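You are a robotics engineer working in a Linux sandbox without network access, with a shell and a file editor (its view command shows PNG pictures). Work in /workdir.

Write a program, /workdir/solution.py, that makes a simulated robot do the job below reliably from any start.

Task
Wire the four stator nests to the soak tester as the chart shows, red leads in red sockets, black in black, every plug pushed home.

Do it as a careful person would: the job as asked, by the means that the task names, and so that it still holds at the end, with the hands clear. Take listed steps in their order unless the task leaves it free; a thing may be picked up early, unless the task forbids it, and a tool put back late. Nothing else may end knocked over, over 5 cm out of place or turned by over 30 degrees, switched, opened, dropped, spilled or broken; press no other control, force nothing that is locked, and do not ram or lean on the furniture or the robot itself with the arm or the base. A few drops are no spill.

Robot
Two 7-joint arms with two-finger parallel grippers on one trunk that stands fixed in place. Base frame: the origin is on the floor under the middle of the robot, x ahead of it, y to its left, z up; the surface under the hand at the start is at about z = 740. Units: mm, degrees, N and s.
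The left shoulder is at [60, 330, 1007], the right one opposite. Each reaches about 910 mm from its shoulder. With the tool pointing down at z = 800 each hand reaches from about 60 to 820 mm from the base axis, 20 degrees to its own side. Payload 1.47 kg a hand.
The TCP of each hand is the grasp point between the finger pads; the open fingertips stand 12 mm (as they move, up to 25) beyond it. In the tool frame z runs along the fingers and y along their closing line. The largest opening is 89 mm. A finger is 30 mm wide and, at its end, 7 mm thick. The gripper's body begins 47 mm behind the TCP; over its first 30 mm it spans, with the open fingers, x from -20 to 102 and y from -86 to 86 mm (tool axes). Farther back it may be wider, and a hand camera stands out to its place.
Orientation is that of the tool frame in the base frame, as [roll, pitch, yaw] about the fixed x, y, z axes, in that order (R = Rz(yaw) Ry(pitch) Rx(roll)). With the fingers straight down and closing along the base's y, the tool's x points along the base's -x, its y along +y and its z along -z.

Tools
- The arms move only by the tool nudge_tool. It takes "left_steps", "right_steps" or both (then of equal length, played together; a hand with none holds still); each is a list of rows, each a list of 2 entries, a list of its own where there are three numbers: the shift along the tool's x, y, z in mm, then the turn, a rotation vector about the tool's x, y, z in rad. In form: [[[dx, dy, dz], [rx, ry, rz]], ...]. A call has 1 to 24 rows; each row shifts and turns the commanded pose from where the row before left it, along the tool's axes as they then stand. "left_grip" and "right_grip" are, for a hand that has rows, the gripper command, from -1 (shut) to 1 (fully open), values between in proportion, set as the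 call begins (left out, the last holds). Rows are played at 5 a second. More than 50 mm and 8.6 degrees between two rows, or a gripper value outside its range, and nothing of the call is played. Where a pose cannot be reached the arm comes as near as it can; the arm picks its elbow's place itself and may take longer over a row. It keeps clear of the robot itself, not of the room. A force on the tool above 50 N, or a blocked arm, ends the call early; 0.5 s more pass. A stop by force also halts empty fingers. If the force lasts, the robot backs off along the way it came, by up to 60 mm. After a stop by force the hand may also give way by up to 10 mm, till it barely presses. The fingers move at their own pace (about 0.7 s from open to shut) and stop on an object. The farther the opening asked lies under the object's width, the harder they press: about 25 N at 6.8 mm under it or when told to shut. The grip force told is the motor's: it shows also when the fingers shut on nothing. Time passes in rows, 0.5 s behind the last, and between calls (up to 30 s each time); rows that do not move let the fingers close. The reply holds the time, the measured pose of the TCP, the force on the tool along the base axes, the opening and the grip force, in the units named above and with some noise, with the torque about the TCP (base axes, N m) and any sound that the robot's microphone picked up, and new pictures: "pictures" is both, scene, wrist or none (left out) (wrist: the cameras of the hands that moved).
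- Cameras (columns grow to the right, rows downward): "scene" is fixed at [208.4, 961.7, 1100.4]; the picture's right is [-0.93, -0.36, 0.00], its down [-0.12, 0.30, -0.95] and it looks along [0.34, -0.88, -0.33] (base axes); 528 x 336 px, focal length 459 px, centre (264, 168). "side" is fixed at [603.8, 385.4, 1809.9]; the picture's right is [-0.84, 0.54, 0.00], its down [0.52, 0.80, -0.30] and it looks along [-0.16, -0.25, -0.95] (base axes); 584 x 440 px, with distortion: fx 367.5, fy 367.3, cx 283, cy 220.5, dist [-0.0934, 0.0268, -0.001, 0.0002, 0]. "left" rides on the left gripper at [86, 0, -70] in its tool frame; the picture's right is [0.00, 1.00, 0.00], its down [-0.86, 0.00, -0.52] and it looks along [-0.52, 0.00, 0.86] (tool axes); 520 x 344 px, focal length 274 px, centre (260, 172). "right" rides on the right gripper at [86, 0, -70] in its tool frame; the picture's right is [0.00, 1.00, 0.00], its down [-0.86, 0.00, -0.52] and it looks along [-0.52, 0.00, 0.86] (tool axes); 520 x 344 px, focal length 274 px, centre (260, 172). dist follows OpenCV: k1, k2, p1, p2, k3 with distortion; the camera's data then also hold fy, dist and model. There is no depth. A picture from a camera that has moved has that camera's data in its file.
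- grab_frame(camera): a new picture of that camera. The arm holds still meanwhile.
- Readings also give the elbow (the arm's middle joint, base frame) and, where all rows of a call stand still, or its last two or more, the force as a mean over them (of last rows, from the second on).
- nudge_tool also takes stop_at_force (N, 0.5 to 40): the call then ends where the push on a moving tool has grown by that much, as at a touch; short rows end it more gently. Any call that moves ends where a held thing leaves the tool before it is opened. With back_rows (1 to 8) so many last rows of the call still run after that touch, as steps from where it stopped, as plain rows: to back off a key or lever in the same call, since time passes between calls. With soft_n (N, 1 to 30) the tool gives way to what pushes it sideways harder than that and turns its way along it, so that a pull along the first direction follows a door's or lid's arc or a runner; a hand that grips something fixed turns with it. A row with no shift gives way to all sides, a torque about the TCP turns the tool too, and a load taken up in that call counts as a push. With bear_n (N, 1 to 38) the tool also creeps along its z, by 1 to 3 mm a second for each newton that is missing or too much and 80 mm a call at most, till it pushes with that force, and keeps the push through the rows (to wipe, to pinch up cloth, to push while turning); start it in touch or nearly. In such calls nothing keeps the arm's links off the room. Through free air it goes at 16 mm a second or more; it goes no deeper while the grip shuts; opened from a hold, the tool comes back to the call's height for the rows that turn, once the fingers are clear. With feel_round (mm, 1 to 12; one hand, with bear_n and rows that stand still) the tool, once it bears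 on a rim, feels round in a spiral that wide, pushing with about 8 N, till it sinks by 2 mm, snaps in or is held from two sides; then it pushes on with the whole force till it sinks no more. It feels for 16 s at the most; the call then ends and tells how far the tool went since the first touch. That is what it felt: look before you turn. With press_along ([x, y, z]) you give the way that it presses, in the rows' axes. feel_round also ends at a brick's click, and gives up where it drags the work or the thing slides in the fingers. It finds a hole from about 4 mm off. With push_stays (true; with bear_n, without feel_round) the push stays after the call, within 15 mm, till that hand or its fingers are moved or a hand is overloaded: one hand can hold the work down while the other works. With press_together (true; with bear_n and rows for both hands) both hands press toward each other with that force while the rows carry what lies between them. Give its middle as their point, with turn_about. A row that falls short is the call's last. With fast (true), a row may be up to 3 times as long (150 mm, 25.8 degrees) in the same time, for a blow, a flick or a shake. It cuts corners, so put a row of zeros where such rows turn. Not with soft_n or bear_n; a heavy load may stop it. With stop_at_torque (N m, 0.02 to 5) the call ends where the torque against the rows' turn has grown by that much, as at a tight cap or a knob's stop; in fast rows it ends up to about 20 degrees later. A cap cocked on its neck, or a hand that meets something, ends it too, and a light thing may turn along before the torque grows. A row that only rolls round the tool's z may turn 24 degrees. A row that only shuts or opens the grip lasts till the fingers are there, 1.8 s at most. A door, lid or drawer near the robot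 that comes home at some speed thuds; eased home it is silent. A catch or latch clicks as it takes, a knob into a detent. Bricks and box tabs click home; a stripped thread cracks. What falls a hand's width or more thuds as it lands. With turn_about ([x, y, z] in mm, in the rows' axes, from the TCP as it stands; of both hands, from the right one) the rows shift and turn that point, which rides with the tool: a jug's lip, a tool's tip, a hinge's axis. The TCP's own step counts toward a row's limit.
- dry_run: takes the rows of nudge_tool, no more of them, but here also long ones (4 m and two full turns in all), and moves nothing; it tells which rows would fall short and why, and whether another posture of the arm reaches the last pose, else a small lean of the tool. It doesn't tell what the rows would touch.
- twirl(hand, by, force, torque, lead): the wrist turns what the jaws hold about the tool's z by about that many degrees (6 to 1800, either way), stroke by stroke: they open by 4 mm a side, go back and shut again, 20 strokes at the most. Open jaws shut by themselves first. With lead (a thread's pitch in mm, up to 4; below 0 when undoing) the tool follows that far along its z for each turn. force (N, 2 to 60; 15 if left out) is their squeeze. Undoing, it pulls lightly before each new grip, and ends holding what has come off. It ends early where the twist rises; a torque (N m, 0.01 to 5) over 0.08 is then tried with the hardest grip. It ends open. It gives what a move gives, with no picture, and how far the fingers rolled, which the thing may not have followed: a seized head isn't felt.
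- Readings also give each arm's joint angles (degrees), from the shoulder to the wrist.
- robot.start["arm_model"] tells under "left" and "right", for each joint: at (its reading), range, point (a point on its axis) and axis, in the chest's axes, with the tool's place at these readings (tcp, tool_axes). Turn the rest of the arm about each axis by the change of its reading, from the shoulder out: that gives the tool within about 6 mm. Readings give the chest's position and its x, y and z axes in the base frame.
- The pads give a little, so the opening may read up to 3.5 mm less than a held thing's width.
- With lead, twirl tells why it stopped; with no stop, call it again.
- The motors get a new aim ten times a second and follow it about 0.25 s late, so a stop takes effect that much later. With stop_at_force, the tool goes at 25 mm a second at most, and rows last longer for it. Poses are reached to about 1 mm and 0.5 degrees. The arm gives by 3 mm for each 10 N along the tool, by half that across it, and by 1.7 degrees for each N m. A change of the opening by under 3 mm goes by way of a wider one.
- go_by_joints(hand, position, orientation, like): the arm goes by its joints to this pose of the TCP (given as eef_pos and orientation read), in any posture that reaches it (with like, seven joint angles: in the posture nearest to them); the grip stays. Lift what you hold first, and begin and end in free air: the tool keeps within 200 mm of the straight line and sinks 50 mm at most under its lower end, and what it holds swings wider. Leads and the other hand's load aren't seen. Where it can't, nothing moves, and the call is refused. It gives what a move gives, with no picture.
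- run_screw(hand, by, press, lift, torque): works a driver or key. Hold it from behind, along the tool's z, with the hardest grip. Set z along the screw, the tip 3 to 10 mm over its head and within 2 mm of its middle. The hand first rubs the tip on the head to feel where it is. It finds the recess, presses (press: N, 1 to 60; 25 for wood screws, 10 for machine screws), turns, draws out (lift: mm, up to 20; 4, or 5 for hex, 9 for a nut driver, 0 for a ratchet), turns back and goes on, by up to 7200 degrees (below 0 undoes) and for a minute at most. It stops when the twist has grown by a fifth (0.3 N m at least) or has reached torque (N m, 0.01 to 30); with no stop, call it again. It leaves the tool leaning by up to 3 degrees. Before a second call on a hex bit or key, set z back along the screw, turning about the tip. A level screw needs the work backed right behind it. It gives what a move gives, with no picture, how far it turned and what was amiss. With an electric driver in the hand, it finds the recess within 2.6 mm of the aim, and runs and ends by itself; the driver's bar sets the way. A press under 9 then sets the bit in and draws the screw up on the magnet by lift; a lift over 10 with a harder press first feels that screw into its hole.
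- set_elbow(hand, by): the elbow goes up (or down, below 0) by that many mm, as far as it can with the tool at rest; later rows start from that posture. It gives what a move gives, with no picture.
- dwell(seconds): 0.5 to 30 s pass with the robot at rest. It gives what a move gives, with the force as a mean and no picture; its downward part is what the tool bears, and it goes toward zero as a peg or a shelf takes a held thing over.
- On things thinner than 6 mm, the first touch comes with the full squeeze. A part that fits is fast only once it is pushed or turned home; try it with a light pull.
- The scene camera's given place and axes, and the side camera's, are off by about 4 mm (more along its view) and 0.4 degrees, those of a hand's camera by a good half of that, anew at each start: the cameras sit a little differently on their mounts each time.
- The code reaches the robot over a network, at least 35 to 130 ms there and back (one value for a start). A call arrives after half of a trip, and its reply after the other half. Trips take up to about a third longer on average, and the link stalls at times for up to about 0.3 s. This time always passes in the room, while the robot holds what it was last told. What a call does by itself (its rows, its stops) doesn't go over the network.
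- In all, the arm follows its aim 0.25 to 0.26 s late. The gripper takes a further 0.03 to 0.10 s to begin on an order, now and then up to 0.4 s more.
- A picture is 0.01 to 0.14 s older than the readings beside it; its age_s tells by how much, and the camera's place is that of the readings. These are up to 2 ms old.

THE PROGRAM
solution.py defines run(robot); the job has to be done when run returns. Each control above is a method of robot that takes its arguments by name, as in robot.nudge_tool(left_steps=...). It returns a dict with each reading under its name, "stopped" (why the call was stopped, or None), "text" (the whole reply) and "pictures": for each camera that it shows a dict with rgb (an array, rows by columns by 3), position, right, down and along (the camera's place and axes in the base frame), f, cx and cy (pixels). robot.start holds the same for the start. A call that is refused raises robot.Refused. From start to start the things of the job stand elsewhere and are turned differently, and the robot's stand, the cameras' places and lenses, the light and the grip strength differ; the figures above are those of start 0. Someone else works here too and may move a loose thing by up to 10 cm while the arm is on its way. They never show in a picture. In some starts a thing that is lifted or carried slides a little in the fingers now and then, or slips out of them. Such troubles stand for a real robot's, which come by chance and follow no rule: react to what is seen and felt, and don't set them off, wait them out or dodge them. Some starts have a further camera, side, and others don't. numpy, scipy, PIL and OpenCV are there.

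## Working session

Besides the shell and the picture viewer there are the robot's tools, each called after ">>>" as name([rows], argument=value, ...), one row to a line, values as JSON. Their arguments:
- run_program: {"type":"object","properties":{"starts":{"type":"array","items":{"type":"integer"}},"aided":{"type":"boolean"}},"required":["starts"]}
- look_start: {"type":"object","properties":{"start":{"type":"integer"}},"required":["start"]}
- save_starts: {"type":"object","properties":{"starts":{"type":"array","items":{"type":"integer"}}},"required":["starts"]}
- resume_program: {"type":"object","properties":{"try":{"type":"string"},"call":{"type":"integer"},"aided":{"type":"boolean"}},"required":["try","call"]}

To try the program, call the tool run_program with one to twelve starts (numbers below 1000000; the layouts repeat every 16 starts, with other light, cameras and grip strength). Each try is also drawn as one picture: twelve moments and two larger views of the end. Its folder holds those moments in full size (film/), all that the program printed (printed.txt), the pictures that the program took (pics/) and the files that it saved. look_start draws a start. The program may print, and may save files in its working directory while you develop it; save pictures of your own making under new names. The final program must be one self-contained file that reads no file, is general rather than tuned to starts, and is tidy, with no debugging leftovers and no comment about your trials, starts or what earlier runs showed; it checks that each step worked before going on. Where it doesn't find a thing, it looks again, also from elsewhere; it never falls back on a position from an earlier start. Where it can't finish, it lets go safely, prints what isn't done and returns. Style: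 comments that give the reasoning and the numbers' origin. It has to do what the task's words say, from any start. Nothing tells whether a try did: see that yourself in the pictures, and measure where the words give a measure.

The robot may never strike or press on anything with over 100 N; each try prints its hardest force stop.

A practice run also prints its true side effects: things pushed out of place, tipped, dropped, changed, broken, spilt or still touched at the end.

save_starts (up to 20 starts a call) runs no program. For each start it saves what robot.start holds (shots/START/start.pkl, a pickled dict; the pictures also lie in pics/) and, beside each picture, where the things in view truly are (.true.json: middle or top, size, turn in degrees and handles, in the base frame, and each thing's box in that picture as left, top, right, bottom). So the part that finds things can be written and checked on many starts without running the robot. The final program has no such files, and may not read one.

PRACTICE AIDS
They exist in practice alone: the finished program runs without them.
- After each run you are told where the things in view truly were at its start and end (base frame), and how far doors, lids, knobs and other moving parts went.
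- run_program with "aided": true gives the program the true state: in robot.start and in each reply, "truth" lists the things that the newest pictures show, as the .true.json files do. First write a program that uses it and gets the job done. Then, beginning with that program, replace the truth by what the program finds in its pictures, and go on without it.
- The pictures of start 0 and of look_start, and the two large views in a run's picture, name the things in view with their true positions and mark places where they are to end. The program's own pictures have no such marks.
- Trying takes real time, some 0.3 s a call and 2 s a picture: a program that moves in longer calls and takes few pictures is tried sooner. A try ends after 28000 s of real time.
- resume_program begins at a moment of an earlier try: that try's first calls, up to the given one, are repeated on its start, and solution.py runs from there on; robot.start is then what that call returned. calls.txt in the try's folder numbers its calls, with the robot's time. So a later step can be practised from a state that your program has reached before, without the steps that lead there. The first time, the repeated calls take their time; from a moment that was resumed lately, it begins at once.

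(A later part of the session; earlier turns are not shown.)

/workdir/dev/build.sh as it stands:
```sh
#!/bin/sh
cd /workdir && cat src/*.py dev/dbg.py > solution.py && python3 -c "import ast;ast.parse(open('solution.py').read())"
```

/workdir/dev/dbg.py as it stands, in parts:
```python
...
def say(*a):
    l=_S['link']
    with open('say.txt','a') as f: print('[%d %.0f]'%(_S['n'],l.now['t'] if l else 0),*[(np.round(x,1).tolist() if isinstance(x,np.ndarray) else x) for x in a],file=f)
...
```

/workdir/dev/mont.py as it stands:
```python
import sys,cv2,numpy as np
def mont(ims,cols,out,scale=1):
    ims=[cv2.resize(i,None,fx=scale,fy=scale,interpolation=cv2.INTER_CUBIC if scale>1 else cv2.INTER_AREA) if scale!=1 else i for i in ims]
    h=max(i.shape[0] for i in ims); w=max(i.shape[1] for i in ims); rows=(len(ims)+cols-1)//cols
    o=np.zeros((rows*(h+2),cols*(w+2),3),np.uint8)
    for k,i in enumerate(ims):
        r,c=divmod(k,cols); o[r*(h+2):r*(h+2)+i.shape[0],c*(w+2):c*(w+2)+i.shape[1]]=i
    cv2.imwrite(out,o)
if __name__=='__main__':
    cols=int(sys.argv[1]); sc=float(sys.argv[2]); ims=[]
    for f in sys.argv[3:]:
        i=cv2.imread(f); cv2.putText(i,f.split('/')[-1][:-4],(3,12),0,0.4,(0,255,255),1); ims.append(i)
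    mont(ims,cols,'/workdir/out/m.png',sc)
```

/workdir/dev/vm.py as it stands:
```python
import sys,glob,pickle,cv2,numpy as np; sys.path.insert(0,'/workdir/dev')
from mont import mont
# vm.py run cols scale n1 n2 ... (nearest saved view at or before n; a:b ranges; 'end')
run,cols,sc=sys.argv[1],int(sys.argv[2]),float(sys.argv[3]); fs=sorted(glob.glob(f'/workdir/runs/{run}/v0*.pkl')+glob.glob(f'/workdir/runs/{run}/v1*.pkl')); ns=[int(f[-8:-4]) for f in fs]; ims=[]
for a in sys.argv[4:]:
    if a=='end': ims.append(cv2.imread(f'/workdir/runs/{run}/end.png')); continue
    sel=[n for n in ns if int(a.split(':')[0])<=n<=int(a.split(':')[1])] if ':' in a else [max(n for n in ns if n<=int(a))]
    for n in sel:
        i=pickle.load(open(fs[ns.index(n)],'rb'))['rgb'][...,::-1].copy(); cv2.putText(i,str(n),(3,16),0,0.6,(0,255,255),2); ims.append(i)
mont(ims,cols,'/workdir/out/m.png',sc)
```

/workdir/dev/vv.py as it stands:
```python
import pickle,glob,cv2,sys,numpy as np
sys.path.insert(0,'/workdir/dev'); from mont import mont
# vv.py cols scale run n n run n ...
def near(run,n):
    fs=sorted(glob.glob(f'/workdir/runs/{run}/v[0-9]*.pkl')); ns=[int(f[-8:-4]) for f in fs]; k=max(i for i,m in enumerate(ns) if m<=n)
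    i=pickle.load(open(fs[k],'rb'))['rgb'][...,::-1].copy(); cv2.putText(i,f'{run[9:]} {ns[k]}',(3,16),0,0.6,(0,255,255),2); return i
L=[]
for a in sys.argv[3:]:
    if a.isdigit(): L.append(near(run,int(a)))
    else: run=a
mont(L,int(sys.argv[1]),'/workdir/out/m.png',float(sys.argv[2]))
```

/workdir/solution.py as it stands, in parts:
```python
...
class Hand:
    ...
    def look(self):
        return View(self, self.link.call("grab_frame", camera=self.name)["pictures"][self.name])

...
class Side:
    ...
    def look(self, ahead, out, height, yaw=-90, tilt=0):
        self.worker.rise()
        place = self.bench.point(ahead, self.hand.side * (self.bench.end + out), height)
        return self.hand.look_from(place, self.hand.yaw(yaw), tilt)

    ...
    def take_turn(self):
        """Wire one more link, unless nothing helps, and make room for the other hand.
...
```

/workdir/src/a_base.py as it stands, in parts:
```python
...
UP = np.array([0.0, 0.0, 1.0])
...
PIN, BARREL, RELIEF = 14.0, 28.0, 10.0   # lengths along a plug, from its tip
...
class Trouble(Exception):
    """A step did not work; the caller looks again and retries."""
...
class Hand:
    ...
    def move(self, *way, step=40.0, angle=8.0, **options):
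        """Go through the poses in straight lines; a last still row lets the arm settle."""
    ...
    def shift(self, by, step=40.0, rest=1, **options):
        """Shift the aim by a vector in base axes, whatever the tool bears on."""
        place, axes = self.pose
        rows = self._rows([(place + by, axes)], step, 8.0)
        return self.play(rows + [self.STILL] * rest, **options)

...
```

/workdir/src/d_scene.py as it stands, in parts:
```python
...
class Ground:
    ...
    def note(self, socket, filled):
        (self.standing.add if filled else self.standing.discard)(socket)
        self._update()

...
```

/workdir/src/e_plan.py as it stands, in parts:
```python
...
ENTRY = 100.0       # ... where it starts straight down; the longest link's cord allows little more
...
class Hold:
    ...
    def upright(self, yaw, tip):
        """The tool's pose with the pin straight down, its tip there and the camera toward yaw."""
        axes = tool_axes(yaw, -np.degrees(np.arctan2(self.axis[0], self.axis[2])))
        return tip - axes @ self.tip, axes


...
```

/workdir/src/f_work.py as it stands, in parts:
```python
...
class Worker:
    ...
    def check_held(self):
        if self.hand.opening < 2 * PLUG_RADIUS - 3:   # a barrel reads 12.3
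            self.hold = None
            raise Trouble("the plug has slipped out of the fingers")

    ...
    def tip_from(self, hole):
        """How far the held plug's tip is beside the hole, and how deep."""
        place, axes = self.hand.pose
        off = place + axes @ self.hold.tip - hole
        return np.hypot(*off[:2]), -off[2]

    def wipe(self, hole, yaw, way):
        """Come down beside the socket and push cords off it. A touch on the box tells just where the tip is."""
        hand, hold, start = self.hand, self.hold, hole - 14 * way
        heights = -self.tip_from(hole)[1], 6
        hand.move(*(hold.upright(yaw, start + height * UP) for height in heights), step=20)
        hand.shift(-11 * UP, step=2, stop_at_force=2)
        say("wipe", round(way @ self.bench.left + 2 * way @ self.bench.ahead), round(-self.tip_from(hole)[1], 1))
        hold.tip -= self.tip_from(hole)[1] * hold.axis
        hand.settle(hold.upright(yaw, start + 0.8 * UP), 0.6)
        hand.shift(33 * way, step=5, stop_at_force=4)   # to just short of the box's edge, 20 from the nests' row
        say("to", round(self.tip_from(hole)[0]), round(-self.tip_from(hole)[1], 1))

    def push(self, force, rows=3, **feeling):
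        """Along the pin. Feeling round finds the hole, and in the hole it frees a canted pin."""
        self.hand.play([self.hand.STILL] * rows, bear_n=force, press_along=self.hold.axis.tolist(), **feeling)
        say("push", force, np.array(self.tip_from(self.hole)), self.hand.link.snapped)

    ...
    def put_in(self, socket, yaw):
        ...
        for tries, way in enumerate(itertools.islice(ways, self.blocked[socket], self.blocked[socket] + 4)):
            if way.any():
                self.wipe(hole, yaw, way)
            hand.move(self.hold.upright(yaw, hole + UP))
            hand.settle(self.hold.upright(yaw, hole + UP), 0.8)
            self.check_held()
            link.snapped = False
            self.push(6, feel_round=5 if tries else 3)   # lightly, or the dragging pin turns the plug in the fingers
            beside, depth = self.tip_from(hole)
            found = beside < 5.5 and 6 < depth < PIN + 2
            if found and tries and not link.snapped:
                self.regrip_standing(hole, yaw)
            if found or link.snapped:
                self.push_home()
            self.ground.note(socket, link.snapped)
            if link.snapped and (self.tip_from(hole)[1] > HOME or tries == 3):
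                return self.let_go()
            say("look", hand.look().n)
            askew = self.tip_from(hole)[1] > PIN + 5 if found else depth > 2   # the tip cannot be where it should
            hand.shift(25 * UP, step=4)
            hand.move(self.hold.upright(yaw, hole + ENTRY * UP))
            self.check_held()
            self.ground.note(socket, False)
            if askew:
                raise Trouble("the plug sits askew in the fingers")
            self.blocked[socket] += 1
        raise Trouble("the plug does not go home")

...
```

View /workdir/out/m.png

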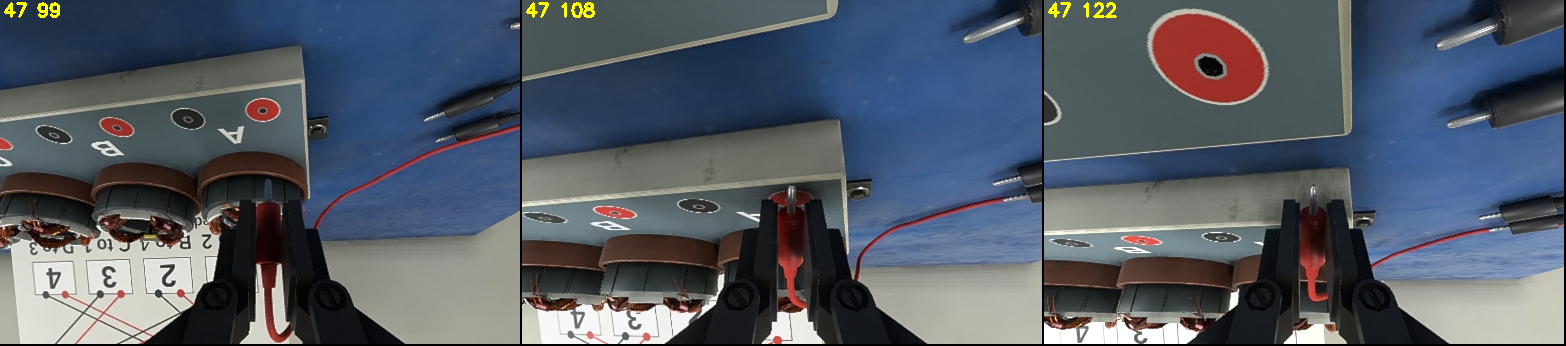

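```bash
cd /workdir; python3 - <<'EOF'
p='src/f_work.py'; s=open(p).read()
s=s.replace('''        hand.shift(-11 * UP, step=2, stop_at_force=2)
        say("wipe", round(way @ self.bench.left + 2 * way @ self.bench.ahead), round(-self.tip_from(hole)[1], 1))
''','''        touched = hand.shift(-11 * UP, step=2, stop_at_force=2)["stopped"]
        say("wipe", round(way @ self.bench.left + 2 * way @ self.bench.ahead), round(-self.tip_from(hole)[1], 1))
        if not touched:
            self.draw_out(hole, yaw)
            raise Trouble("the plug sits askew in the fingers")
''')
s=s.replace('''    def push(self, force''','''    def draw_out(self, hole, yaw):
        self.hand.shift(25 * UP, step=4)
        self.hand.move(self.hold.upright(yaw, hole + ENTRY * UP))
        self.check_held()

    def push(self, force''')
s=s.replace('''            askew = self.tip_from(hole)[1] > PIN + 5 if found else depth > 2   # the tip cannot be where it should
            hand.shift(25 * UP, step=4)
            hand.move(self.hold.upright(yaw, hole + ENTRY * UP))
            self.check_held()
            self.ground.note(socket, False)
            if askew:
''','''            beside, depth = self.tip_from(hole)
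            self.draw_out(hole, yaw)
            self.ground.note(socket, False)
            if (beside > 7.5 or depth > PIN + 5) if found else depth > 2:   # the tip cannot have been there
''')
open(p,'w').write(s)
EOF
python3 dev/pp.py 024_start109 330 740; ls runs/024_start109/s*.pkl | head -30; sed -n '555,560p' runs/024_start109/calls.txt | cut -c1-150
```

```text
== 024_start109
 f331[0.8,11] 15.4 15.4
344 loose [] of 2 2
344 TROUBLE the lead's other plug is not seen within reach
357 loose [] of 2 2
357 PULL OUT
367 !! heard: pop SP [617,-332] -100 286 0.4 > red D -150 f380[1.5,11.4] 14.1 14.2
393 TAKE [620,-311] -114 d265/21 s0 > red 3 -150 f412[2.3,11.4] 15.5 15.5
427 TAKE [696,358] -87 s-0.25 SP [667,498] 90 256 0.0 > red A 160 f451[2,11] 15.1 15.3
464 TAKE [681,475] 110 d234/27 s-1.5
474 TROUBLE there is no way to socket red 2
492 FETCH [680,473] 111 20 0 cl 0.01 to [671,483] 90.0 d232/28 s3.75 s1.25 > red 2 150 f527[1.4,10.7] 15.2 15.7
542 TAKE [568,-229] 79 60 -15 s1 SP [603,-332] -80 286 -0.2 > red 4 160 f567[1.1,11.3] 15.5 15.3
580 TAKE [618,-339] -80 d296/16 s-1.25 > red B -160 f598[2.3,10.7] 12.9? 13.2? regrip 4 12.3 13.9? 14.3? regrip -4 12.3 wipe 1 -3.5 to 20 0.9 f629[2.1,7.1] 11.5? 11.2? regrip 4 12.5 17.4? 16.6? regrip -4 12.6 wipe -1 -2.8 to 20 0.3 f658[1.4,8.8] 9.6? 9.9? regrip 4 12.2 11.8? 12.3? regrip -4 12.2 wipe 1 1.1 to 20 0.4 f682[5.1,1.1]
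686 TROUBLE the plug does not go home
705 TAKE [714,-206] 87 d224/51 s-1.75 > red B 170 wipe 1 -0.4 to 21 0.1 f729[1.4,10.2] 11.7? 11.7? regrip 4 11.9 13.2? 14.1?
runs/024_start109/s0076.pkl
runs/024_start109/s0108.pkl
runs/024_start109/s0146.pkl
runs/024_start109/s0178.pkl
runs/024_start109/s0227.pkl
runs/024_start109/s0263.pkl
runs/024_start109/s0306.pkl
runs/024_start109/s0336.pkl
runs/024_start109/s0345.pkl
runs/024_start109/s0385.pkl
runs/024_start109/s0421.pkl
runs/024_start109/s0456.pkl
runs/024_start109/s0478.pkl
runs/024_start109/s0536.pkl
runs/024_start109/s0572.pkl
runs/024_start109/s0691.pkl
runs/024_start109/s0773.pkl
runs/024_start109/s0809.pkl
runs/024_start109/s0881.pkl
runs/024_start109/s0920.pkl
runs/024_start109/s0955.pkl
runs/024_start109/s0975.pkl
runs/024_start109/s1086.pkl
runs/024_start109/s1123.pkl
runs/024_start109/s1175.pkl
runs/024_start109/s1302.pkl
runs/024_start109/s1339.pkl
runs/024_start109/s1393.pkl
runs/024_start109/s1456.pkl
runs/024_start109/s1492.pkl
555 962.8 s dry_run
556 965.6 s nudge_tool
557 965.7 s dry_run
558 968.9 s nudge_tool
559 969.4 s dry_run
560 973.4 s nudge_tool
```

```bash
cd /workdir; python3 dev/pp.py 024_start105 024_start100 024_start107 100 300 | cut -c1-420; ls runs/024_start107/s0[12]*.pkl runs/024_start105/s0[12]*.pkl runs/024_start100/s0[12]*.pkl
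```

```text
== 024_start105
 f100[0.5,13.9] 16.7 16.8
113 TAKE [479,463] 111 cl 0.05 d223/43 touch 2.5 s1 > red C -170 f132[1.6,13.5] 17.9 17.9
147 TAKE [557,-236] 99 s-2.25 s0.25 SP [356,-367] -110 286 0.4 > black 4 170 f171[0.7,12.1] 16.7 16.8
184 TAKE [383,-352] -138 cl 0.09 d264/31 s-2.5 s-0.25 > black B -180 f206[3.5,2.5] wipe 1 -2.4 to 20 0.6 f219[6.4,7.1] 9.8? 11.4?
225 TROUBLE the plug does not go home
244 loose [(208,46,0.89,True),(143,225,0.85,False)] of 3 2
244 FETCH [600,-245] 179 20 45 cl 0.09 to [570,-299] -75.0 s-9.25 s-6 s0 > black B 150 f279[1.5,11.2] 16 16.1
294 TAKE [475,387] -88
== 024_start100
 16.7 16.7
112 TAKE [434,486] 133 d254/37 s-0.25 > red C -160 f129[4.2,11.3] 13.8? 16 16.2
145 TAKE [644,-220] 71 s-0.5 SP [601,-367] -70 286 0.0 > black 4 170 f167[1.1,11.2] 15.4 15.4
180 TAKE [619,-340] -84 d268/33 s-2.5 s-1 > black B 170 wipe 1 0.1 to 19 0.3 f207[3,10] 12.7? 14.6 15.1
223 TAKE [548,359] -87 s-0.25 SP [454,475] 100 286 -0.2 > black 1 -160 f244[2,11.8] 15.9 15.9
257 TAKE [483,450] 118 d257/38 s-2 s0.25 > black C -160 f278[3.2,11] 15.7 15.8
293 TAKE [693,-186] 104
== 024_start107
 f107[1.4,10.7] 16 16.7
120 FETCH [713,505] 55 20 0 to [691,503] 75.0 d307/22
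135 TROUBLE the plug cannot be gripped anew there
153 TAKE [692,503] 69 60 15 d295/1 s-1.5 > red C -170 f171[1.3,11.7] 15.5 15.5
186 TAKE [468,-198] 96 cl 0.05 s-1.25 SP [505,-380] -100 286 0.0 > black 4 170 f206[0.1,10.6] 15.1 15.1
219 TAKE [518,-349] -127 60 15 cl 0.09 d254/34 s1 > black B 170 f239[4.1,4.2] wipe 1 -4.1 to 20 0.3 f251[5.1,0.1] wipe -1 -0.2 to 20 1.4 f261[5.7,-0.1] wipe 1 -0.0 to 19 0.5 f271[6,-0.2]
275 TROUBLE the plug does not go home
294 TAKE [747,-158] 137 60 -45 cl 0.23 d203/59
runs/024_start100/s0104.pkl
runs/024_start100/s0139.pkl
runs/024_start100/s0172.pkl
runs/024_start100/s0217.pkl
runs/024_start100/s0249.pkl
runs/024_start100/s0287.pkl
runs/024_start105/s0105.pkl
runs/024_start105/s0141.pkl
runs/024_start105/s0176.pkl
runs/024_start105/s0230.pkl
runs/024_start105/s0288.pkl
runs/024_start107/s0112.pkl
runs/024_start107/s0138.pkl
runs/024_start107/s0180.pkl
runs/024_start107/s0211.pkl
runs/024_start107/s0280.pkl
```

```bash
cd /workdir; sed -n '571,573p' runs/024_start109/calls.txt; grep -E '^(57[0-3]) ' runs/024_start109/log.txt | cut -c1-150; sh dev/build.sh; cat >> solution.py <<'EOF'

def _t(S):
    v=S.look(-190, -120, 290, 180, 47); cv2.imwrite('before.png',v.rgb[::-1,::-1,::-1].astype(np.uint8))
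    S.steps_left=4
    S.take_turn()
RESUME=('024_start109',572,_t)
EOF
```

```text
571 999.5 s dry_run
572 1000.8 s nudge_tool
573 1000.9 s dry_run
570 999.4 nudge r n=1 [535.5, -42.6, 801.2] [-178.7, 33.8, 158.6] F[-0.6, -0.4, -1.0] w27.8 J[83, 34, -47, 123, -21, 20, -95] 
571 dry ok
572 1000.8 nudge r n=4 [522.6, -39.0, 873.3] [-178.7, 33.3, 159.1] F[-0.3, 0.7, -0.7] w27.8 J[89, 22, -52, 123, -26, 30, -96] 
573 dry ok
```

>>> resume_program(try="024_start109", call=572, aided=true)

```text
start 109: the program ran to its end; ended at 1218 s after 114 calls; force stops 0; side effects: none; picture: runs/026_start109/film.png
truly, at the start (base frame, mm): red lead middle [486.0, 470.0, 743.0]; red plug middle [462.0, 363.0, 746.0], turned 2.0 degrees; red plug middle [500.0, 361.0, 746.0], turned 112.0 degrees; black lead middle [529.0, -334.0, 744.0]; black plug middle [460.0, -246.0, 746.0], turned 26.0 degrees; black plug middle [495.0, -231.0, 746.0], turned 29.0 degrees; red lead middle [562.0, -337.0, 744.0]; red plug middle [568.0, -227.0, 746.0], turned 170.0 degrees; red plug middle [604.0, -237.0, 746.0], turned 169.0 degrees; black lead middle [588.0, 466.0, 743.0]; black plug middle [575.0, 357.0, 746.0], turned 176.0 degrees; black plug middle [613.0, 359.0, 746.0], turned 13.0 degrees; red lead middle [672.0, 463.0, 743.0]; red plug middle [658.0, 355.0, 746.0], turned 8.0 degrees; red plug middle [696.0, 356.0, 746.0], turned 118.0 degrees; black lead middle [629.0, -279.0, 743.0]
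truly, at the end (base frame, mm): red lead middle [616.0, 141.0, 792.0]; red plug middle [667.0, 47.0, 782.0], turned 150.0 degrees; red plug middle [554.0, 243.0, 782.0], turned -154.0 degrees; black lead middle [519.0, -338.0, 743.0]; black plug middle [458.0, -246.0, 746.0], turned -102.0 degrees; black plug middle [495.0, -231.0, 746.0], turned -142.0 degrees; red lead middle [568.0, -157.0, 773.0]; red plug middle [554.0, -51.0, 782.0], turned -158.0 degrees; red plug middle [551.0, -325.0, 746.0], turned 162.0 degrees; black lead middle [588.0, 466.0, 743.0]; black plug middle [575.0, 358.0, 746.0], turned 172.0 degrees; black plug middle [613.0, 359.0, 746.0], turned 179.0 degrees; red lead middle [578.0, 149.0, 770.0]; red plug middle [614.0, 268.0, 747.0], turned 135.0 degrees; red plug middle [630.0, 187.0, 749.0], turned -51.0 degrees; black lead middle [623.0, -3.0, 794.0]
right hand: the lead's other plug is not seen within reach
right hand: the lead's other plug is not seen within reach
TRUTH  -- -- -- -- r0 -- -- -- | r0 -- -- -- -- -- r0 -- |
real 1338 s, cpu 21
```

```bash
cd /workdir; sh dev/build.sh; tail -3 solution.py | cut -c1-100; grep -c RESUME solution.py; cp -r src old/src_v7
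```

```text
            h.park()
        except Exception as e: print('end',e)
        print('real %.0f s, cpu %.0f'%(_tm.time()-_S['t0'],_tm.process_time()-_S['cpu']))
2
```

>>> run_program(starts=[120,125,112,114,115,119])

```text
start 120: the program ran to its end; ended at 1214 s after 709 calls; force stops 0; side effects: none; picture: runs/027_start120/film.png
truly, at the start (base frame, mm): red lead middle [455.0, 476.0, 743.0]; red plug middle [396.0, 384.0, 746.0], turned -18.0 degrees; red plug middle [430.0, 369.0, 746.0], turned 92.0 degrees; black lead middle [435.0, -245.0, 743.0]; black plug middle [419.0, -137.0, 746.0], turned -8.0 degrees; black plug middle [457.0, -138.0, 746.0], turned -174.0 degrees; red lead middle [571.0, -289.0, 744.0]; red plug middle [513.0, -197.0, 746.0], turned -156.0 degrees; red plug middle [548.0, -182.0, 746.0], turned -161.0 degrees; black lead middle [547.0, 486.0, 744.0]; black plug middle [515.0, 377.0, 746.0], turned 170.0 degrees; black plug middle [553.0, 382.0, 746.0], turned 174.0 degrees; red lead middle [592.0, 510.0, 743.0]; red plug middle [596.0, 402.0, 746.0], turned 10.0 degrees; red plug middle [634.0, 408.0, 746.0], turned 13.0 degrees; black lead middle [622.0, -286.0, 743.0]
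truly, at the end (base frame, mm): red lead middle [570.0, 194.0, 792.0]; red plug middle [617.0, 97.0, 782.0], turned 144.0 degrees; red plug middle [504.0, 293.0, 782.0], turned -157.0 degrees; black lead middle [584.0, 27.0, 822.0]; black plug middle [504.0, 49.0, 782.0], turned -113.0 degrees; black plug middle [617.0, -49.0, 782.0], turned -169.0 degrees; red lead middle [601.0, 79.0, 809.0]; red plug middle [504.0, -1.0, 782.0], turned -179.0 degrees; red plug middle [617.0, 195.0, 782.0], turned 117.0 degrees; black lead middle [577.0, 175.0, 809.0]; black plug middle [504.0, 146.0, 782.0], turned 147.0 degrees; black plug middle [617.0, 245.0, 782.0], turned 155.0 degrees; red lead middle [602.0, 208.0, 824.0]; red plug middle [504.0, 195.0, 782.0], turned 122.0 degrees; red plug middle [617.0, 293.0, 782.0], turned 172.0 degrees; black lead middle [579.0, 45.0, 801.0]
the chart says A to 2, B to 4, C to 1, D to 3
all eight leads are wired
real 1836 s, cpu 95

start 125: the program ran to its end; ended at 1656 s after 933 calls; force stops 0; side effects: none; picture: runs/027_start125/film.png
truly, at the start (base frame, mm): red lead middle [486.0, 470.0, 743.0]; red plug middle [462.0, 363.0, 746.0], turned 2.0 degrees; red plug middle [500.0, 361.0, 746.0], turned 112.0 degrees; black lead middle [529.0, -334.0, 744.0]; black plug middle [460.0, -246.0, 746.0], turned 26.0 degrees; black plug middle [495.0, -231.0, 746.0], turned 29.0 degrees; red lead middle [562.0, -337.0, 744.0]; red plug middle [568.0, -227.0, 746.0], turned 170.0 degrees; red plug middle [604.0, -237.0, 746.0], turned 169.0 degrees; black lead middle [588.0, 466.0, 743.0]; black plug middle [575.0, 357.0, 746.0], turned 176.0 degrees; black plug middle [613.0, 359.0, 746.0],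 turned 13.0 degrees; red lead middle [672.0, 463.0, 743.0]; red plug middle [658.0, 355.0, 746.0], turned 8.0 degrees; red plug middle [696.0, 356.0, 746.0], turned 118.0 degrees; black lead middle [629.0, -279.0, 743.0]
truly, at the end (base frame, mm): red lead middle [620.0, 145.0, 792.0]; red plug middle [667.0, 47.0, 782.0], turned 153.0 degrees; red plug middle [554.0, 243.0, 782.0], turned -149.0 degrees; black lead middle [655.0, -24.0, 839.0]; black plug middle [554.0, -1.0, 782.0], turned -110.0 degrees; black plug middle [667.0, -99.0, 782.0], turned -171.0 degrees; red lead middle [652.0, 37.0, 829.0]; red plug middle [554.0, -51.0, 782.0], turned -179.0 degrees; red plug middle [667.0, 145.0, 782.0], turned -2.0 degrees; black lead middle [624.0, 101.0, 797.0]; black plug middle [667.0, -1.0, 782.0], turned 152.0 degrees; black plug middle [554.0, 195.0, 782.0], turned -146.0 degrees; red lead middle [640.0, 166.0, 801.0]; red plug middle [554.0, 145.0, 782.0], turned 78.0 degrees; red plug middle [667.0, 243.0, 782.0], turned 161.0 degrees; black lead middle [651.0, -22.0, 809.0]
the chart says A to 2, B to 4, C to 1, D to 3
left hand: the plug cannot be gripped anew there
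right hand: the fingers do not close well on the plug
left hand: the plug sits askew in the fingers
left hand: the plug sits askew in the fingers
right hand: the lead's other plug is not seen within reach
all eight leads are wired
real 2533 s, cpu 124

start 112: the program ran to its end; ended at 2256 s after 1142 calls; force stops 0; side effects: none; picture: runs/027_start112/film.png
truly, at the start (base frame, mm): red lead middle [416.0, 498.0, 744.0]; red plug middle [400.0, 386.0, 746.0], turned 178.0 degrees; red plug middle [440.0, 394.0, 746.0], turned -180.0 degrees; black lead middle [454.0, -290.0, 743.0]; black plug middle [403.0, -192.0, 746.0], turned 13.0 degrees; black plug middle [441.0, -182.0, 746.0], turned -159.0 degrees; red lead middle [534.0, -317.0, 743.0]; red plug middle [508.0, -215.0, 746.0], turned -151.0 degrees; red plug middle [545.0, -205.0, 746.0], turned -6.0 degrees; black lead middle [465.0, 485.0, 744.0]; black plug middle [477.0, 377.0, 746.0], turned 16.0 degrees; black plug middle [514.0, 387.0, 746.0], turned 17.0 degrees; red lead middle [650.0, 430.0, 743.0]; red plug middle [599.0, 333.0, 746.0], turned -12.0 degrees; red plug middle [635.0, 322.0, 746.0], turned 98.0 degrees; black lead middle [629.0, -307.0, 743.0]
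truly, at the end (base frame, mm): red lead middle [603.0, 208.0, 818.0]; red plug middle [504.0, 145.0, 782.0], turned 139.0 degrees; red plug middle [617.0, 243.0, 782.0], turned -26.0 degrees; black lead middle [571.0, 0.0, 794.0]; black plug middle [617.0, 97.0, 782.0], turned -143.0 degrees; black plug middle [504.0, -99.0, 782.0], turned 160.0 degrees; red lead middle [587.0, 13.0, 827.0]; red plug middle [504.0, 47.0, 782.0], turned -124.0 degrees; red plug middle [617.0, -51.0, 782.0], turned 176.0 degrees; black lead middle [601.0, 112.0, 811.0]; black plug middle [504.0, 195.0, 782.0], turned -131.0 degrees; black plug middle [617.0, -1.0, 782.0], turned -156.0 degrees; red lead middle [599.0, 166.0, 803.0]; red plug middle [504.0, 243.0, 782.0], turned -161.0 degrees; red plug middle [617.0, 47.0, 782.0], turned -109.0 degrees; black lead middle [589.0, -12.0, 811.0]
the chart says A to 2, B to 4, C to 1, D to 3
left hand: the plug sits askew in the fingers
left hand: the plug sits askew in the fingers
left hand: the fingers do not close well on the plug
left hand: the plug sits askew in the fingers
left hand: the plug sits askew in the fingers
left hand: the plug sits askew in the fingers
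all eight leads are wired
real 3743 s, cpu 143

start 114: the program ran to its end; ended at 1318 s after 707 calls; force stops 0; side effects: none; picture: runs/027_start114/film.png
truly, at the start (base frame, mm): red lead middle [532.0, 361.0, 743.0]; red plug middle [472.0, 270.0, 746.0], turned -18.0 degrees; red plug middle [507.0, 255.0, 746.0], turned 92.0 degrees; black lead middle [503.0, -434.0, 743.0]; black plug middle [473.0, -329.0, 746.0], turned 0.0 degrees; black plug middle [510.0, -325.0, 746.0], turned -166.0 degrees; red lead middle [598.0, -437.0, 743.0]; red plug middle [574.0, -330.0, 746.0], turned -171.0 degrees; red plug middle [612.0, -328.0, 746.0], turned -143.0 degrees; black lead middle [613.0, 367.0, 743.0]; black plug middle [575.0, 265.0, 746.0], turned 162.0 degrees; black plug middle [612.0, 258.0, 746.0], turned -1.0 degrees; red lead middle [692.0, 365.0, 743.0]; red plug middle [661.0, 260.0, 746.0], turned -1.0 degrees; red plug middle [698.0, 256.0, 746.0], turned 109.0 degrees; black lead middle [696.0, -415.0, 743.0]
truly, at the end (base frame, mm): red lead middle [620.0, 44.0, 793.0]; red plug middle [667.0, -53.0, 782.0], turned 148.0 degrees; red plug middle [554.0, 143.0, 782.0], turned -158.0 degrees; black lead middle [634.0, -131.0, 813.0]; black plug middle [554.0, -101.0, 782.0], turned -110.0 degrees; black plug middle [667.0, -199.0, 782.0], turned -150.0 degrees; red lead middle [621.0, -52.0, 800.0]; red plug middle [667.0, 45.0, 782.0], turned -149.0 degrees; red plug middle [554.0, -151.0, 782.0], turned 168.0 degrees; black lead middle [629.0, 8.0, 806.0]; black plug middle [667.0, -101.0, 782.0], turned 132.0 degrees; black plug middle [554.0, 95.0, 782.0], turned -149.0 degrees; red lead middle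 [636.0, 67.0, 823.0]; red plug middle [554.0, 45.0, 782.0], turned 122.0 degrees; red plug middle [667.0, 143.0, 782.0], turned 170.0 degrees; black lead middle [652.0, -123.0, 813.0]
the chart says A to 2, B to 4, C to 1, D to 3
all eight leads are wired
real 1939 s, cpu 96

start 115: the program ran to its end; ended at 1487 s after 925 calls; force stops 0; side effects: none; picture: runs/027_start115/film.png
truly, at the start (base frame, mm): red lead middle [375.0, 479.0, 743.0]; red plug middle [344.0, 373.0, 746.0], turned -1.0 degrees; red plug middle [382.0, 369.0, 746.0], turned 109.0 degrees; black lead middle [353.0, -278.0, 743.0]; black plug middle [364.0, -169.0, 746.0], turned -22.0 degrees; black plug middle [400.0, -180.0, 746.0], turned 172.0 degrees; red lead middle [487.0, -319.0, 743.0]; red plug middle [453.0, -215.0, 746.0], turned -165.0 degrees; red plug middle [491.0, -210.0, 746.0], turned -137.0 degrees; black lead middle [514.0, 481.0, 743.0]; black plug middle [445.0, 395.0, 746.0], turned 138.0 degrees; black plug middle [479.0, 378.0, 746.0], turned 135.0 degrees; red lead middle [575.0, 473.0, 744.0]; red plug middle [562.0, 363.0, 746.0], turned 0.0 degrees; red plug middle [601.0, 368.0, 746.0], turned 6.0 degrees; black lead middle [580.0, -293.0, 743.0]
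truly, at the end (base frame, mm): red lead middle [542.0, 156.0, 841.0]; red plug middle [454.0, 145.0, 782.0], turned 119.0 degrees; red plug middle [567.0, 243.0, 782.0], turned 167.0 degrees; black lead middle [546.0, -29.0, 834.0]; black plug middle [567.0, -99.0, 782.0], turned -169.0 degrees; black plug middle [454.0, -1.0, 782.0], turned 90.0 degrees; red lead middle [533.0, 39.0, 818.0]; red plug middle [567.0, 145.0, 782.0], turned -114.0 degrees; red plug middle [454.0, -51.0, 782.0], turned 165.0 degrees; black lead middle [518.0, 95.0, 795.0]; black plug middle [567.0, -1.0, 782.0], turned 154.0 degrees; black plug middle [454.0, 195.0, 782.0], turned -178.0 degrees; red lead middle [551.0, 166.0, 807.0]; red plug middle [454.0, 243.0, 782.0], turned -162.0 degrees; red plug middle [567.0, 47.0, 782.0], turned -113.0 degrees; black lead middle [522.0, -3.0, 795.0]
the chart says A to 2, B to 4, C to 1, D to 3
left hand: the plug cannot be gripped anew there
right hand: the fingers do not close well on the plug
left hand: there is no clear way down
right hand: the plug sits askew in the fingers
all eight leads are wired
real 2223 s, cpu 115

start 119: the program ran to its end; ended at 1343 s after 759 calls; force stops 0; side effects: none; picture: runs/027_start119/film.png
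truly, at the start (base frame, mm): red lead middle [373.0, 327.0, 742.0]; red plug middle [413.0, 225.0, 746.0], turned -149.0 degrees; red plug middle [445.0, 245.0, 746.0], turned -149.0 degrees; black lead middle [416.0, -432.0, 743.0]; black plug middle [418.0, -322.0, 746.0], turned -17.0 degrees; black plug middle [455.0, -329.0, 746.0], turned 177.0 degrees; red lead middle [487.0, -401.0, 743.0]; red plug middle [497.0, -292.0, 746.0], turned 172.0 degrees; red plug middle [534.0, -302.0, 746.0], turned -160.0 degrees; black lead middle [511.0, 371.0, 743.0]; black plug middle [496.0, 263.0, 746.0], turned 175.0 degrees; black plug middle [534.0, 264.0, 746.0], turned 12.0 degrees; red lead middle [675.0, 364.0, 743.0]; red plug middle [607.0, 278.0, 746.0], turned -23.0 degrees; red plug middle [641.0, 260.0, 746.0], turned 87.0 degrees; black lead middle [628.0, -415.0, 743.0]
truly, at the end (base frame, mm): red lead middle [586.0, 78.0, 814.0]; red plug middle [504.0, 44.0, 782.0], turned 121.0 degrees; red plug middle [617.0, 143.0, 782.0], turned 152.0 degrees; black lead middle [601.0, -121.0, 808.0]; black plug middle [504.0, -199.0, 782.0], turned -160.0 degrees; black plug middle [617.0, -3.0, 783.0], turned 131.0 degrees; red lead middle [602.0, -70.0, 830.0]; red plug middle [504.0, -151.0, 782.0], turned 158.0 degrees; red plug middle [617.0, 45.0, 782.0], turned -84.0 degrees; black lead middle [572.0, -2.0, 795.0]; black plug middle [617.0, -101.0, 782.0], turned 161.0 degrees; black plug middle [504.0, 95.0, 782.0], turned -158.0 degrees; red lead middle [601.0, 68.0, 811.0]; red plug middle [504.0, 143.0, 782.0], turned -155.0 degrees; red plug middle [617.0, -53.0, 782.0], turned -114.0 degrees; black lead middle [588.0, -129.0, 826.0]
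the chart says A to 2, B to 4, C to 1, D to 3
right hand: the plug is not where it was seen
right hand: the plug is not where it was seen
all eight leads are wired
real 2064 s, cpu 110
```

```bash
cd /workdir; python3 dev/pp.py -q 027_start120 027_start125 027_start112 027_start114 027_start115 027_start119 | cut -c1-360; python3 dev/vm.py 027_start112 1 1 end 2>/dev/null; python3 - <<'EOF'
import cv2,numpy as np
L=[]
for s in (120,125,112,114,115,119):
    i=cv2.imread(f'/workdir/runs/027_start{s}/end.png'); cv2.putText(i,str(s),(3,20),0,0.7,(0,255,255),2); L.append(i)
cv2.imwrite('/workdir/out/m.png',np.vstack([np.hstack(L[k:k+2]) for k in (0,2,4)]))
EOF
```

```text
== 027_start120
456 FETCH [657,-259] -117 20 0 to [660,-270] -75.0 d262/49 s4.5 s4 s3.25 s3.75 s2.25 s-0.5 > red 3 -150 f505[1.4,10.7] 14.8 14.8
558 FETCH [622,474] 112 20 0 to [620,513] 90.0 d231/56 s-11.25 s-5.75 s-2 s-3 s0.75 > black 2 170 f602[2.3,11.1] 15.2 15.2
623 TAKE [457,-141] 88 cl 0.04 s-0.75 SP [617,-335] -90 286 -0.4 > black D -160 f647[3.5,10.6] 14.6 15.1
== 027_start125
79 TAKE [499,363] -94 s-0.5 SP [510,494] 100 256 0.2 > red 1 -160 f101[3.2,11.4] 15.2 15.4
114 TAKE [526,470] 130 d230/29 s-0.25 > red C -160 f134[3.4,10.7] 12.8? 14.4 15.2
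259 TAKE [579,450] 104 d258/39 s-1.5 > black C -160 f281[3.1,10.3] 14.5 14.9
401 FETCH [690,412] 100 20 0 to [690,443] 75.0 d173/183 touch 1.7
417 TROUBLE the plug cannot be gripped anew there
510 TAKE [612,-309] -113 d265/25 s-2.25 s-4 s-3.25 s-4 s-3 s-2.75
541 TROUBLE the fingers do not close well on the plug
630 TAKE [684,463] 101 60 -15 d270/24 s2.25 s2 > black 2 160 f653[1.6,9.3] 19.2? 19.5?
658 TROUBLE the plug sits askew in the fingers AWAY [670,462,784] 90
680 TAKE [673,487] 91 d293/46 close [-0.5,5.9,0] 2 0.89 s-1.25 > black 2 -170 f702[0.9,10.1] 16.1? 16.2? wipe 2 -6.0
711 TROUBLE the plug sits askew in the fingers AWAY [671,445,785] 90
740 PULL OUT
748 !! heard: pop SP [570,463] 110 286 -0.1 > black A -180 f758[0.4,11.1] 14.9 15.1
771 FETCH [572,430] 73 20 0 to [590,443] 105.0 d254/33 touch 1.7 s8.75 s4.25 s2.25 s2 > black 2 160 wipe 2 0.1 to 19 0.2 f814[1,11.3] 14.6 15
875 loose [(235,52,0.94,False),(93,349,0.5,False)] of 2 0
875 TROUBLE the lead's other plug is not seen within reach
== 027_start112
113 FETCH [665,504] 54 20 0 to [660,483] 75.0 d307/23 s2.25 s1.5 > red C -170 f147[0.7,12.8] 16.4 18.3
268 TAKE [496,450] 100 60 15 d257/31 close [-3.4,5.8,0] 3 0.72 s-1.25 > black C -170 f286[6.8,9.1]
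289 TROUBLE the plug sits askew in the fingers AWAY [540,425,786] 90
311 TAKE [539,448] 71 60 15 cl 0.06 d256/45 s0.5 > black C 160 f331[1.2,7.3] 19.5? 22?
336 TROUBLE the plug sits askew in the fingers AWAY [563,422,784] 90
364 PULL OUT
374 !! heard: pop SP [601,463] 70 286 0.2 > black 1 -140 f384[2.9,10.9] 15.8 15.9
406 TROUBLE the fingers do not close well on the plug
495 TAKE [437,-327] -114 d285/18 s-0.75 > red B 170 f515[0.5,11.1] 13.7? 14.4? wipe 2 -3.1 to 5 -0.0 f528[1.1,10.6] regrip 5.9 12.4 16.1 16.6
596 TAKE [639,466] 97 60 -15 d273/26 s1.5 > black 2 150 f614[2.5,7.8] 18.7? 18.7?
619 TROUBLE the plug sits askew in the fingers AWAY [619,462,788] 90
641 TAKE [618,488] 90 d294/49 close [-2.1,4.8,0] 2 0.92 s-1.5 > black 2 -180 f659[0.8,10.5] 15.7? 15.6? wipe 2 -5.9
668 TROUBLE the plug sits askew in the fingers AWAY [619,444,786] 90
696 PULL OUT
704 !! heard: pop SP [667,476] 80 286 -0.1 > black A -160 wipe -1 0.4 to 19 0.3 f721[2,12] 13.9? 14.3? wipe 2 -2.8 to 11 0.4 f735[1,10.9] regrip 4.4 12.5 14.2? 14.8? wipe -2 1.5 to 20 2.1 f752[3.9,9.6] regrip -1.5 12.4 14.3? 14.9? wipe -1 -3.7
765 TROUBLE the plug sits askew in the fingers AWAY [590,337,785] 240
785 TAKE [591,317] -140 60 15 cl 0.01 d275/47 s1.5 SP [568,476] 100 286 -0.0 > black A 170 wipe 1 0.3 to 17 0.9 f815[1,12.4] 14.6? 15.8? wipe -1 -4.4 to 19 1.0 f827[2.5,11.6] regrip 4.6 11.9 16.6 17.3
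846 FETCH [562,385] 82 20 0 to [560,443] 105.0 d199/91 s5.75 s1.75 > black 2 -150 wipe 2 -0.4 to 9 0.2 f882[1.2,8.3] 15.3 16.1
1079 FETCH [618,-283] -121 20 0 to [621,-319] -90.0 d233/54 s-7.5 s-1.75 > red 3 -170 f1115[0.7,10.2] 15 15.1
1128 votes (1,1) True [0,0]
== 027_start114
293 FETCH [613,-330] 93 20 0 to [630,-299] 105.0 s1.75 SP [603,-432] -80 286 -0.1 > red 4 160 f322[3.1,11.4] 15.8 16.2
335 TAKE [617,-403] -96 d260/32 s-0.75 > red B -180 wipe 1 -0.8 to 19 0.0 f361[2.8,10.4] 14.9 14.9
603 votes (1,3) True [0,0]
611 FETCH [511,-326] 96 20 0 to [530,-319] 75.0 s-1.5 SP [667,-485] -90 286 -0.4 > black D -160 f645[3.1,10.4] 14.9 15.1
693 votes (1,3) True [0,0]
== 027_start115
115 FETCH [612,502] 52 0 0 to [611,462] 75.0 d304/19 s8.75(c0.95) s1.5 > red C -170 f153[1.7,12.5] 15.9 15.9
281 TAKE [477,446] 109 d253/40 s-2.75 s0.5 > black C -170 f306[1.7,6.5] 13.6 13.5
310 !! heard: pop wipe 2 -0.0 to 19 0.8 f320[3.8,8] regrip 1.5 12.7 14.7 14.9
469 TROUBLE the plug cannot be gripped anew there
579 FETCH [599,-288] -111 20 0 to [590,-299] -75.0 d240/58 s5.5 s4.25 s3.75 s2.75 s4.25 s2.25
623 TROUBLE the fingers do not close well on the plug
718 TROUBLE there is no clear way down
814 TAKE [599,-388] -96 d291/33 s-1.5 > black 3 -160 f838[1.6,8.7] 15.9? 16? wipe 2 -6.2
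847 TROUBLE the plug sits askew in the fingers AWAY [569,-360,785] -90
869 TAKE [572,-392] -91 d294/50 s-2 s0.5 > black 3 170 wipe 2 -1.0 to 18 1.2 f898[0.8,10.6] 15 15.1
== 027_start119
183 TROUBLE the plug is not where it was seen
204 TROUBLE the plug is not where it was seen
227 loose [] of 2 2
227 PULL OUT
235 !! heard: pop SP [406,-467] -110 286 0.3 > black 4 -170 f247[0.4,13] 15.7 15.8
463 FETCH [659,344] 110 20 0 to [681,362] 75.0 d254/55 s4.5 s4.75 s4.5 s1.5 > black 2 160 f500[0.9,12.3] 16 16.6
515 TAKE [765,-258] 56 s-1 SP [519,-419] -110 286 -0.1 > red D -170 f537[1.5,11] 13.4? 13.8? wipe 2 -2.2 to 14 -0.3 f551[1.9,7.2] regrip 5.2 12.0 13.8 14.5
```

View /workdir/out/m.png

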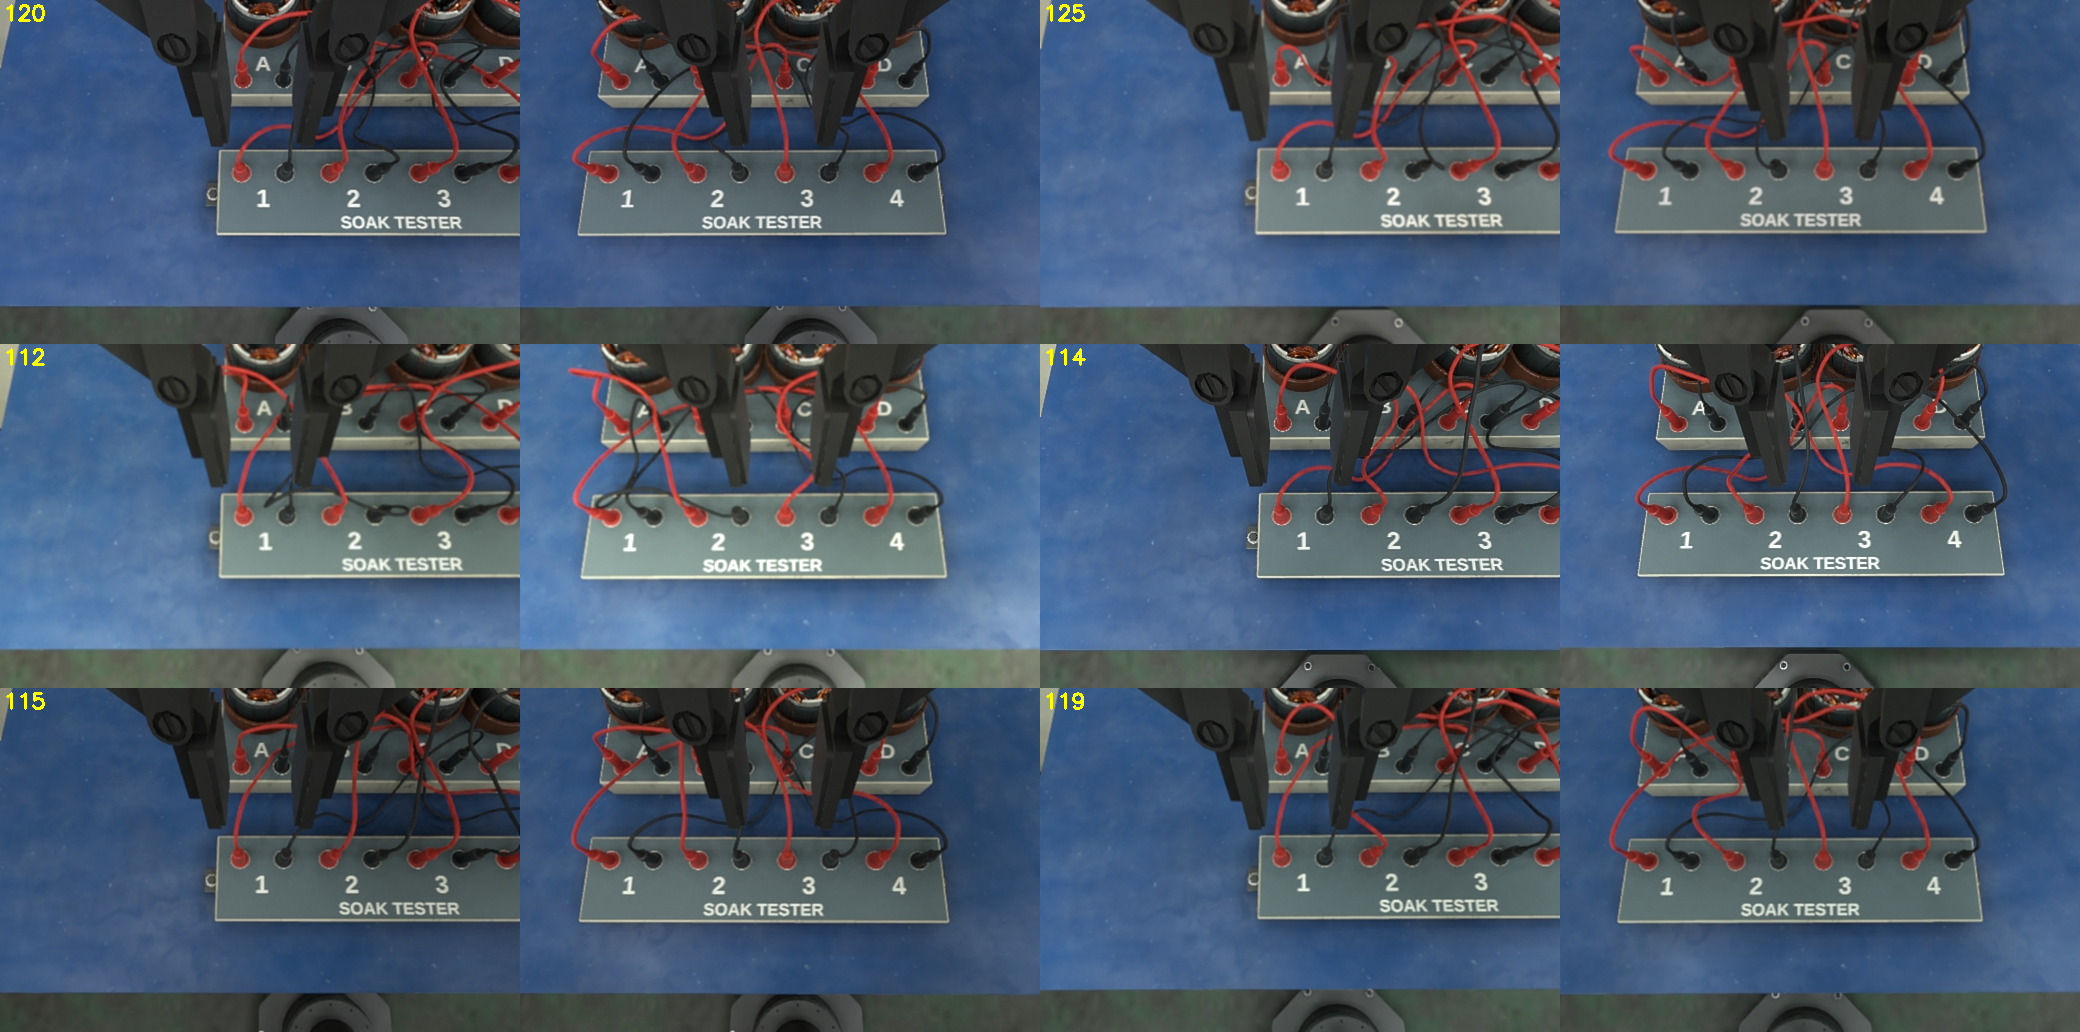

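```bash
cd /workdir; python3 dev/vv.py 4 1 027_start125 650 657 699 706 027_start112 328 335 611 618 656 663 027_start115 835 842; for r in "125 65[3-5]" "125 70[2-4]" "112 33[1-3]" "112 61[4-6]" "112 (659|66[01])" "115 (83[89]|840)"; do set -- $r; grep -E "^$2 " runs/027_start$1/log.txt | cut -c1-210; echo; done
```

```text
653 1132.8 nudge l n=3 [535.4, 103.5, 809.3] [180.0, 30.2, 157.7] F[1.7, -2.1, 7.0] w12.8 J[-30, 28, 50, 130, -91, 15, -105] 
654 1138.3 nudge l n=3 [541.3, 100.4, 799.6] [178.9, 29.5, 158.3] F[-0.8, -0.7, -0.1] w12.0 J[-28, 30, 48, 128, -92, 18, -104] stopped in row 3 (left hand): it sank and bears again, or is held from two sides; t
655 1155.4 nudge l n=3 [541.5, 100.0, 799.4] [179.2, 29.3, 158.0] F[-3.7, 1.6, 9.1] w12.0 J[-25, 29, 45, 128, -90, 16, -105] 

702 1244.2 nudge l n=3 [534.0, 93.4, 805.3] [-179.8, 29.8, -171.5] F[0.2, -2.6, 3.8] w12.1 J[26, 18, 1, 129, -66, 18, -83] 
703 1261.0 nudge l n=3 [537.9, 94.8, 799.5] [179.2, 29.4, -170.6] F[-4.7, -2.1, 9.7] w12.5 J[26, 20, 2, 128, -65, 20, -83] 
704 1277.8 nudge l n=3 [538.3, 95.2, 799.3] [179.3, 29.7, -172.2] F[-3.7, 0.0, 8.8] w12.5 J[25, 20, 2, 128, -67, 19, -84] 

331 567.5 nudge l n=3 [598.2, 4.0, 810.3] [-179.9, 30.6, 162.9] F[1.9, 0.9, 5.1] w12.1 J[151, -68, -104, 110, -104, 57, -108] 
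332 570.8 nudge l n=3 [591.4, 5.7, 797.8] [-179.9, 31.2, 162.7] F[-0.7, -0.6, -0.1] w12.1 J[151, -68, -105, 112, -106, 56, -105] stopped in row 3 (left hand): it sank and bears again, or is held from two sides;
333 581.2 nudge l n=3 [585.6, 9.9, 795.0] [-179.6, 32.0, 164.3] F[-0.3, 0.1, 7.8] w12.1 J[150, -67, -106, 113, -108, 56, -102] 

614 1153.0 nudge l n=3 [489.3, 106.0, 810.8] [-179.9, 30.5, 150.0] F[0.4, 0.3, 1.0] w12.4 J[-52, 38, 71, 138, -101, 23, -110] stopped in row 3 (left hand): it sank and bears again, or is held from two sides; th
615 1158.7 nudge l n=3 [495.8, 102.6, 799.3] [-180.0, 32.3, 150.2] F[-0.1, 0.6, 0.3] w12.2 J[-49, 40, 68, 137, -108, 24, -104] stopped in row 3 (left hand): it sank and bears again, or is held from two sides; t
616 1175.8 nudge l n=3 [497.6, 103.3, 799.2] [180.0, 32.5, 149.1] F[-4.4, 2.0, 8.7] w12.2 J[-46, 37, 65, 136, -108, 20, -103] 

659 1265.7 nudge l n=3 [483.5, 96.7, 805.1] [-179.8, 30.6, 178.5] F[-1.8, -0.6, 5.0] w12.4 J[31, 12, -5, 138, -80, 11, -78] 
660 1272.1 nudge l n=3 [485.5, 96.8, 799.3] [-179.8, 32.1, 179.3] F[-0.8, 0.0, 0.6] w11.9 J[32, 13, -6, 137, -87, 12, -70] stopped in row 3 (left hand): it sank and bears again, or is held from two sides; the c
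661 1289.3 nudge l n=3 [486.8, 97.0, 799.4] [-179.5, 32.2, 178.2] F[-2.6, 0.4, 8.2] w11.9 J[31, 14, -5, 137, -90, 11, -69] 

838 1337.6 nudge r n=3 [436.0, -6.5, 807.0] [179.7, 30.1, -160.8] F[1.3, -1.5, 5.9] w12.1 J[51, 14, -15, 137, -77, 5, -87] 
839 1340.7 nudge r n=3 [440.3, -5.4, 799.6] [179.2, 30.7, -161.8] F[-1.4, -0.5, 1.6] w12.1 J[51, 16, -16, 135, -83, 4, -80] stopped in row 3 (right hand): it sank and bears again, or is held from two sides; the
840 1357.8 nudge r n=3 [440.3, -6.5, 799.3] [178.7, 31.1, -163.1] F[0.4, 0.9, 7.2] w12.1 J[51, 16, -16, 134, -86, 5, -76] 
```

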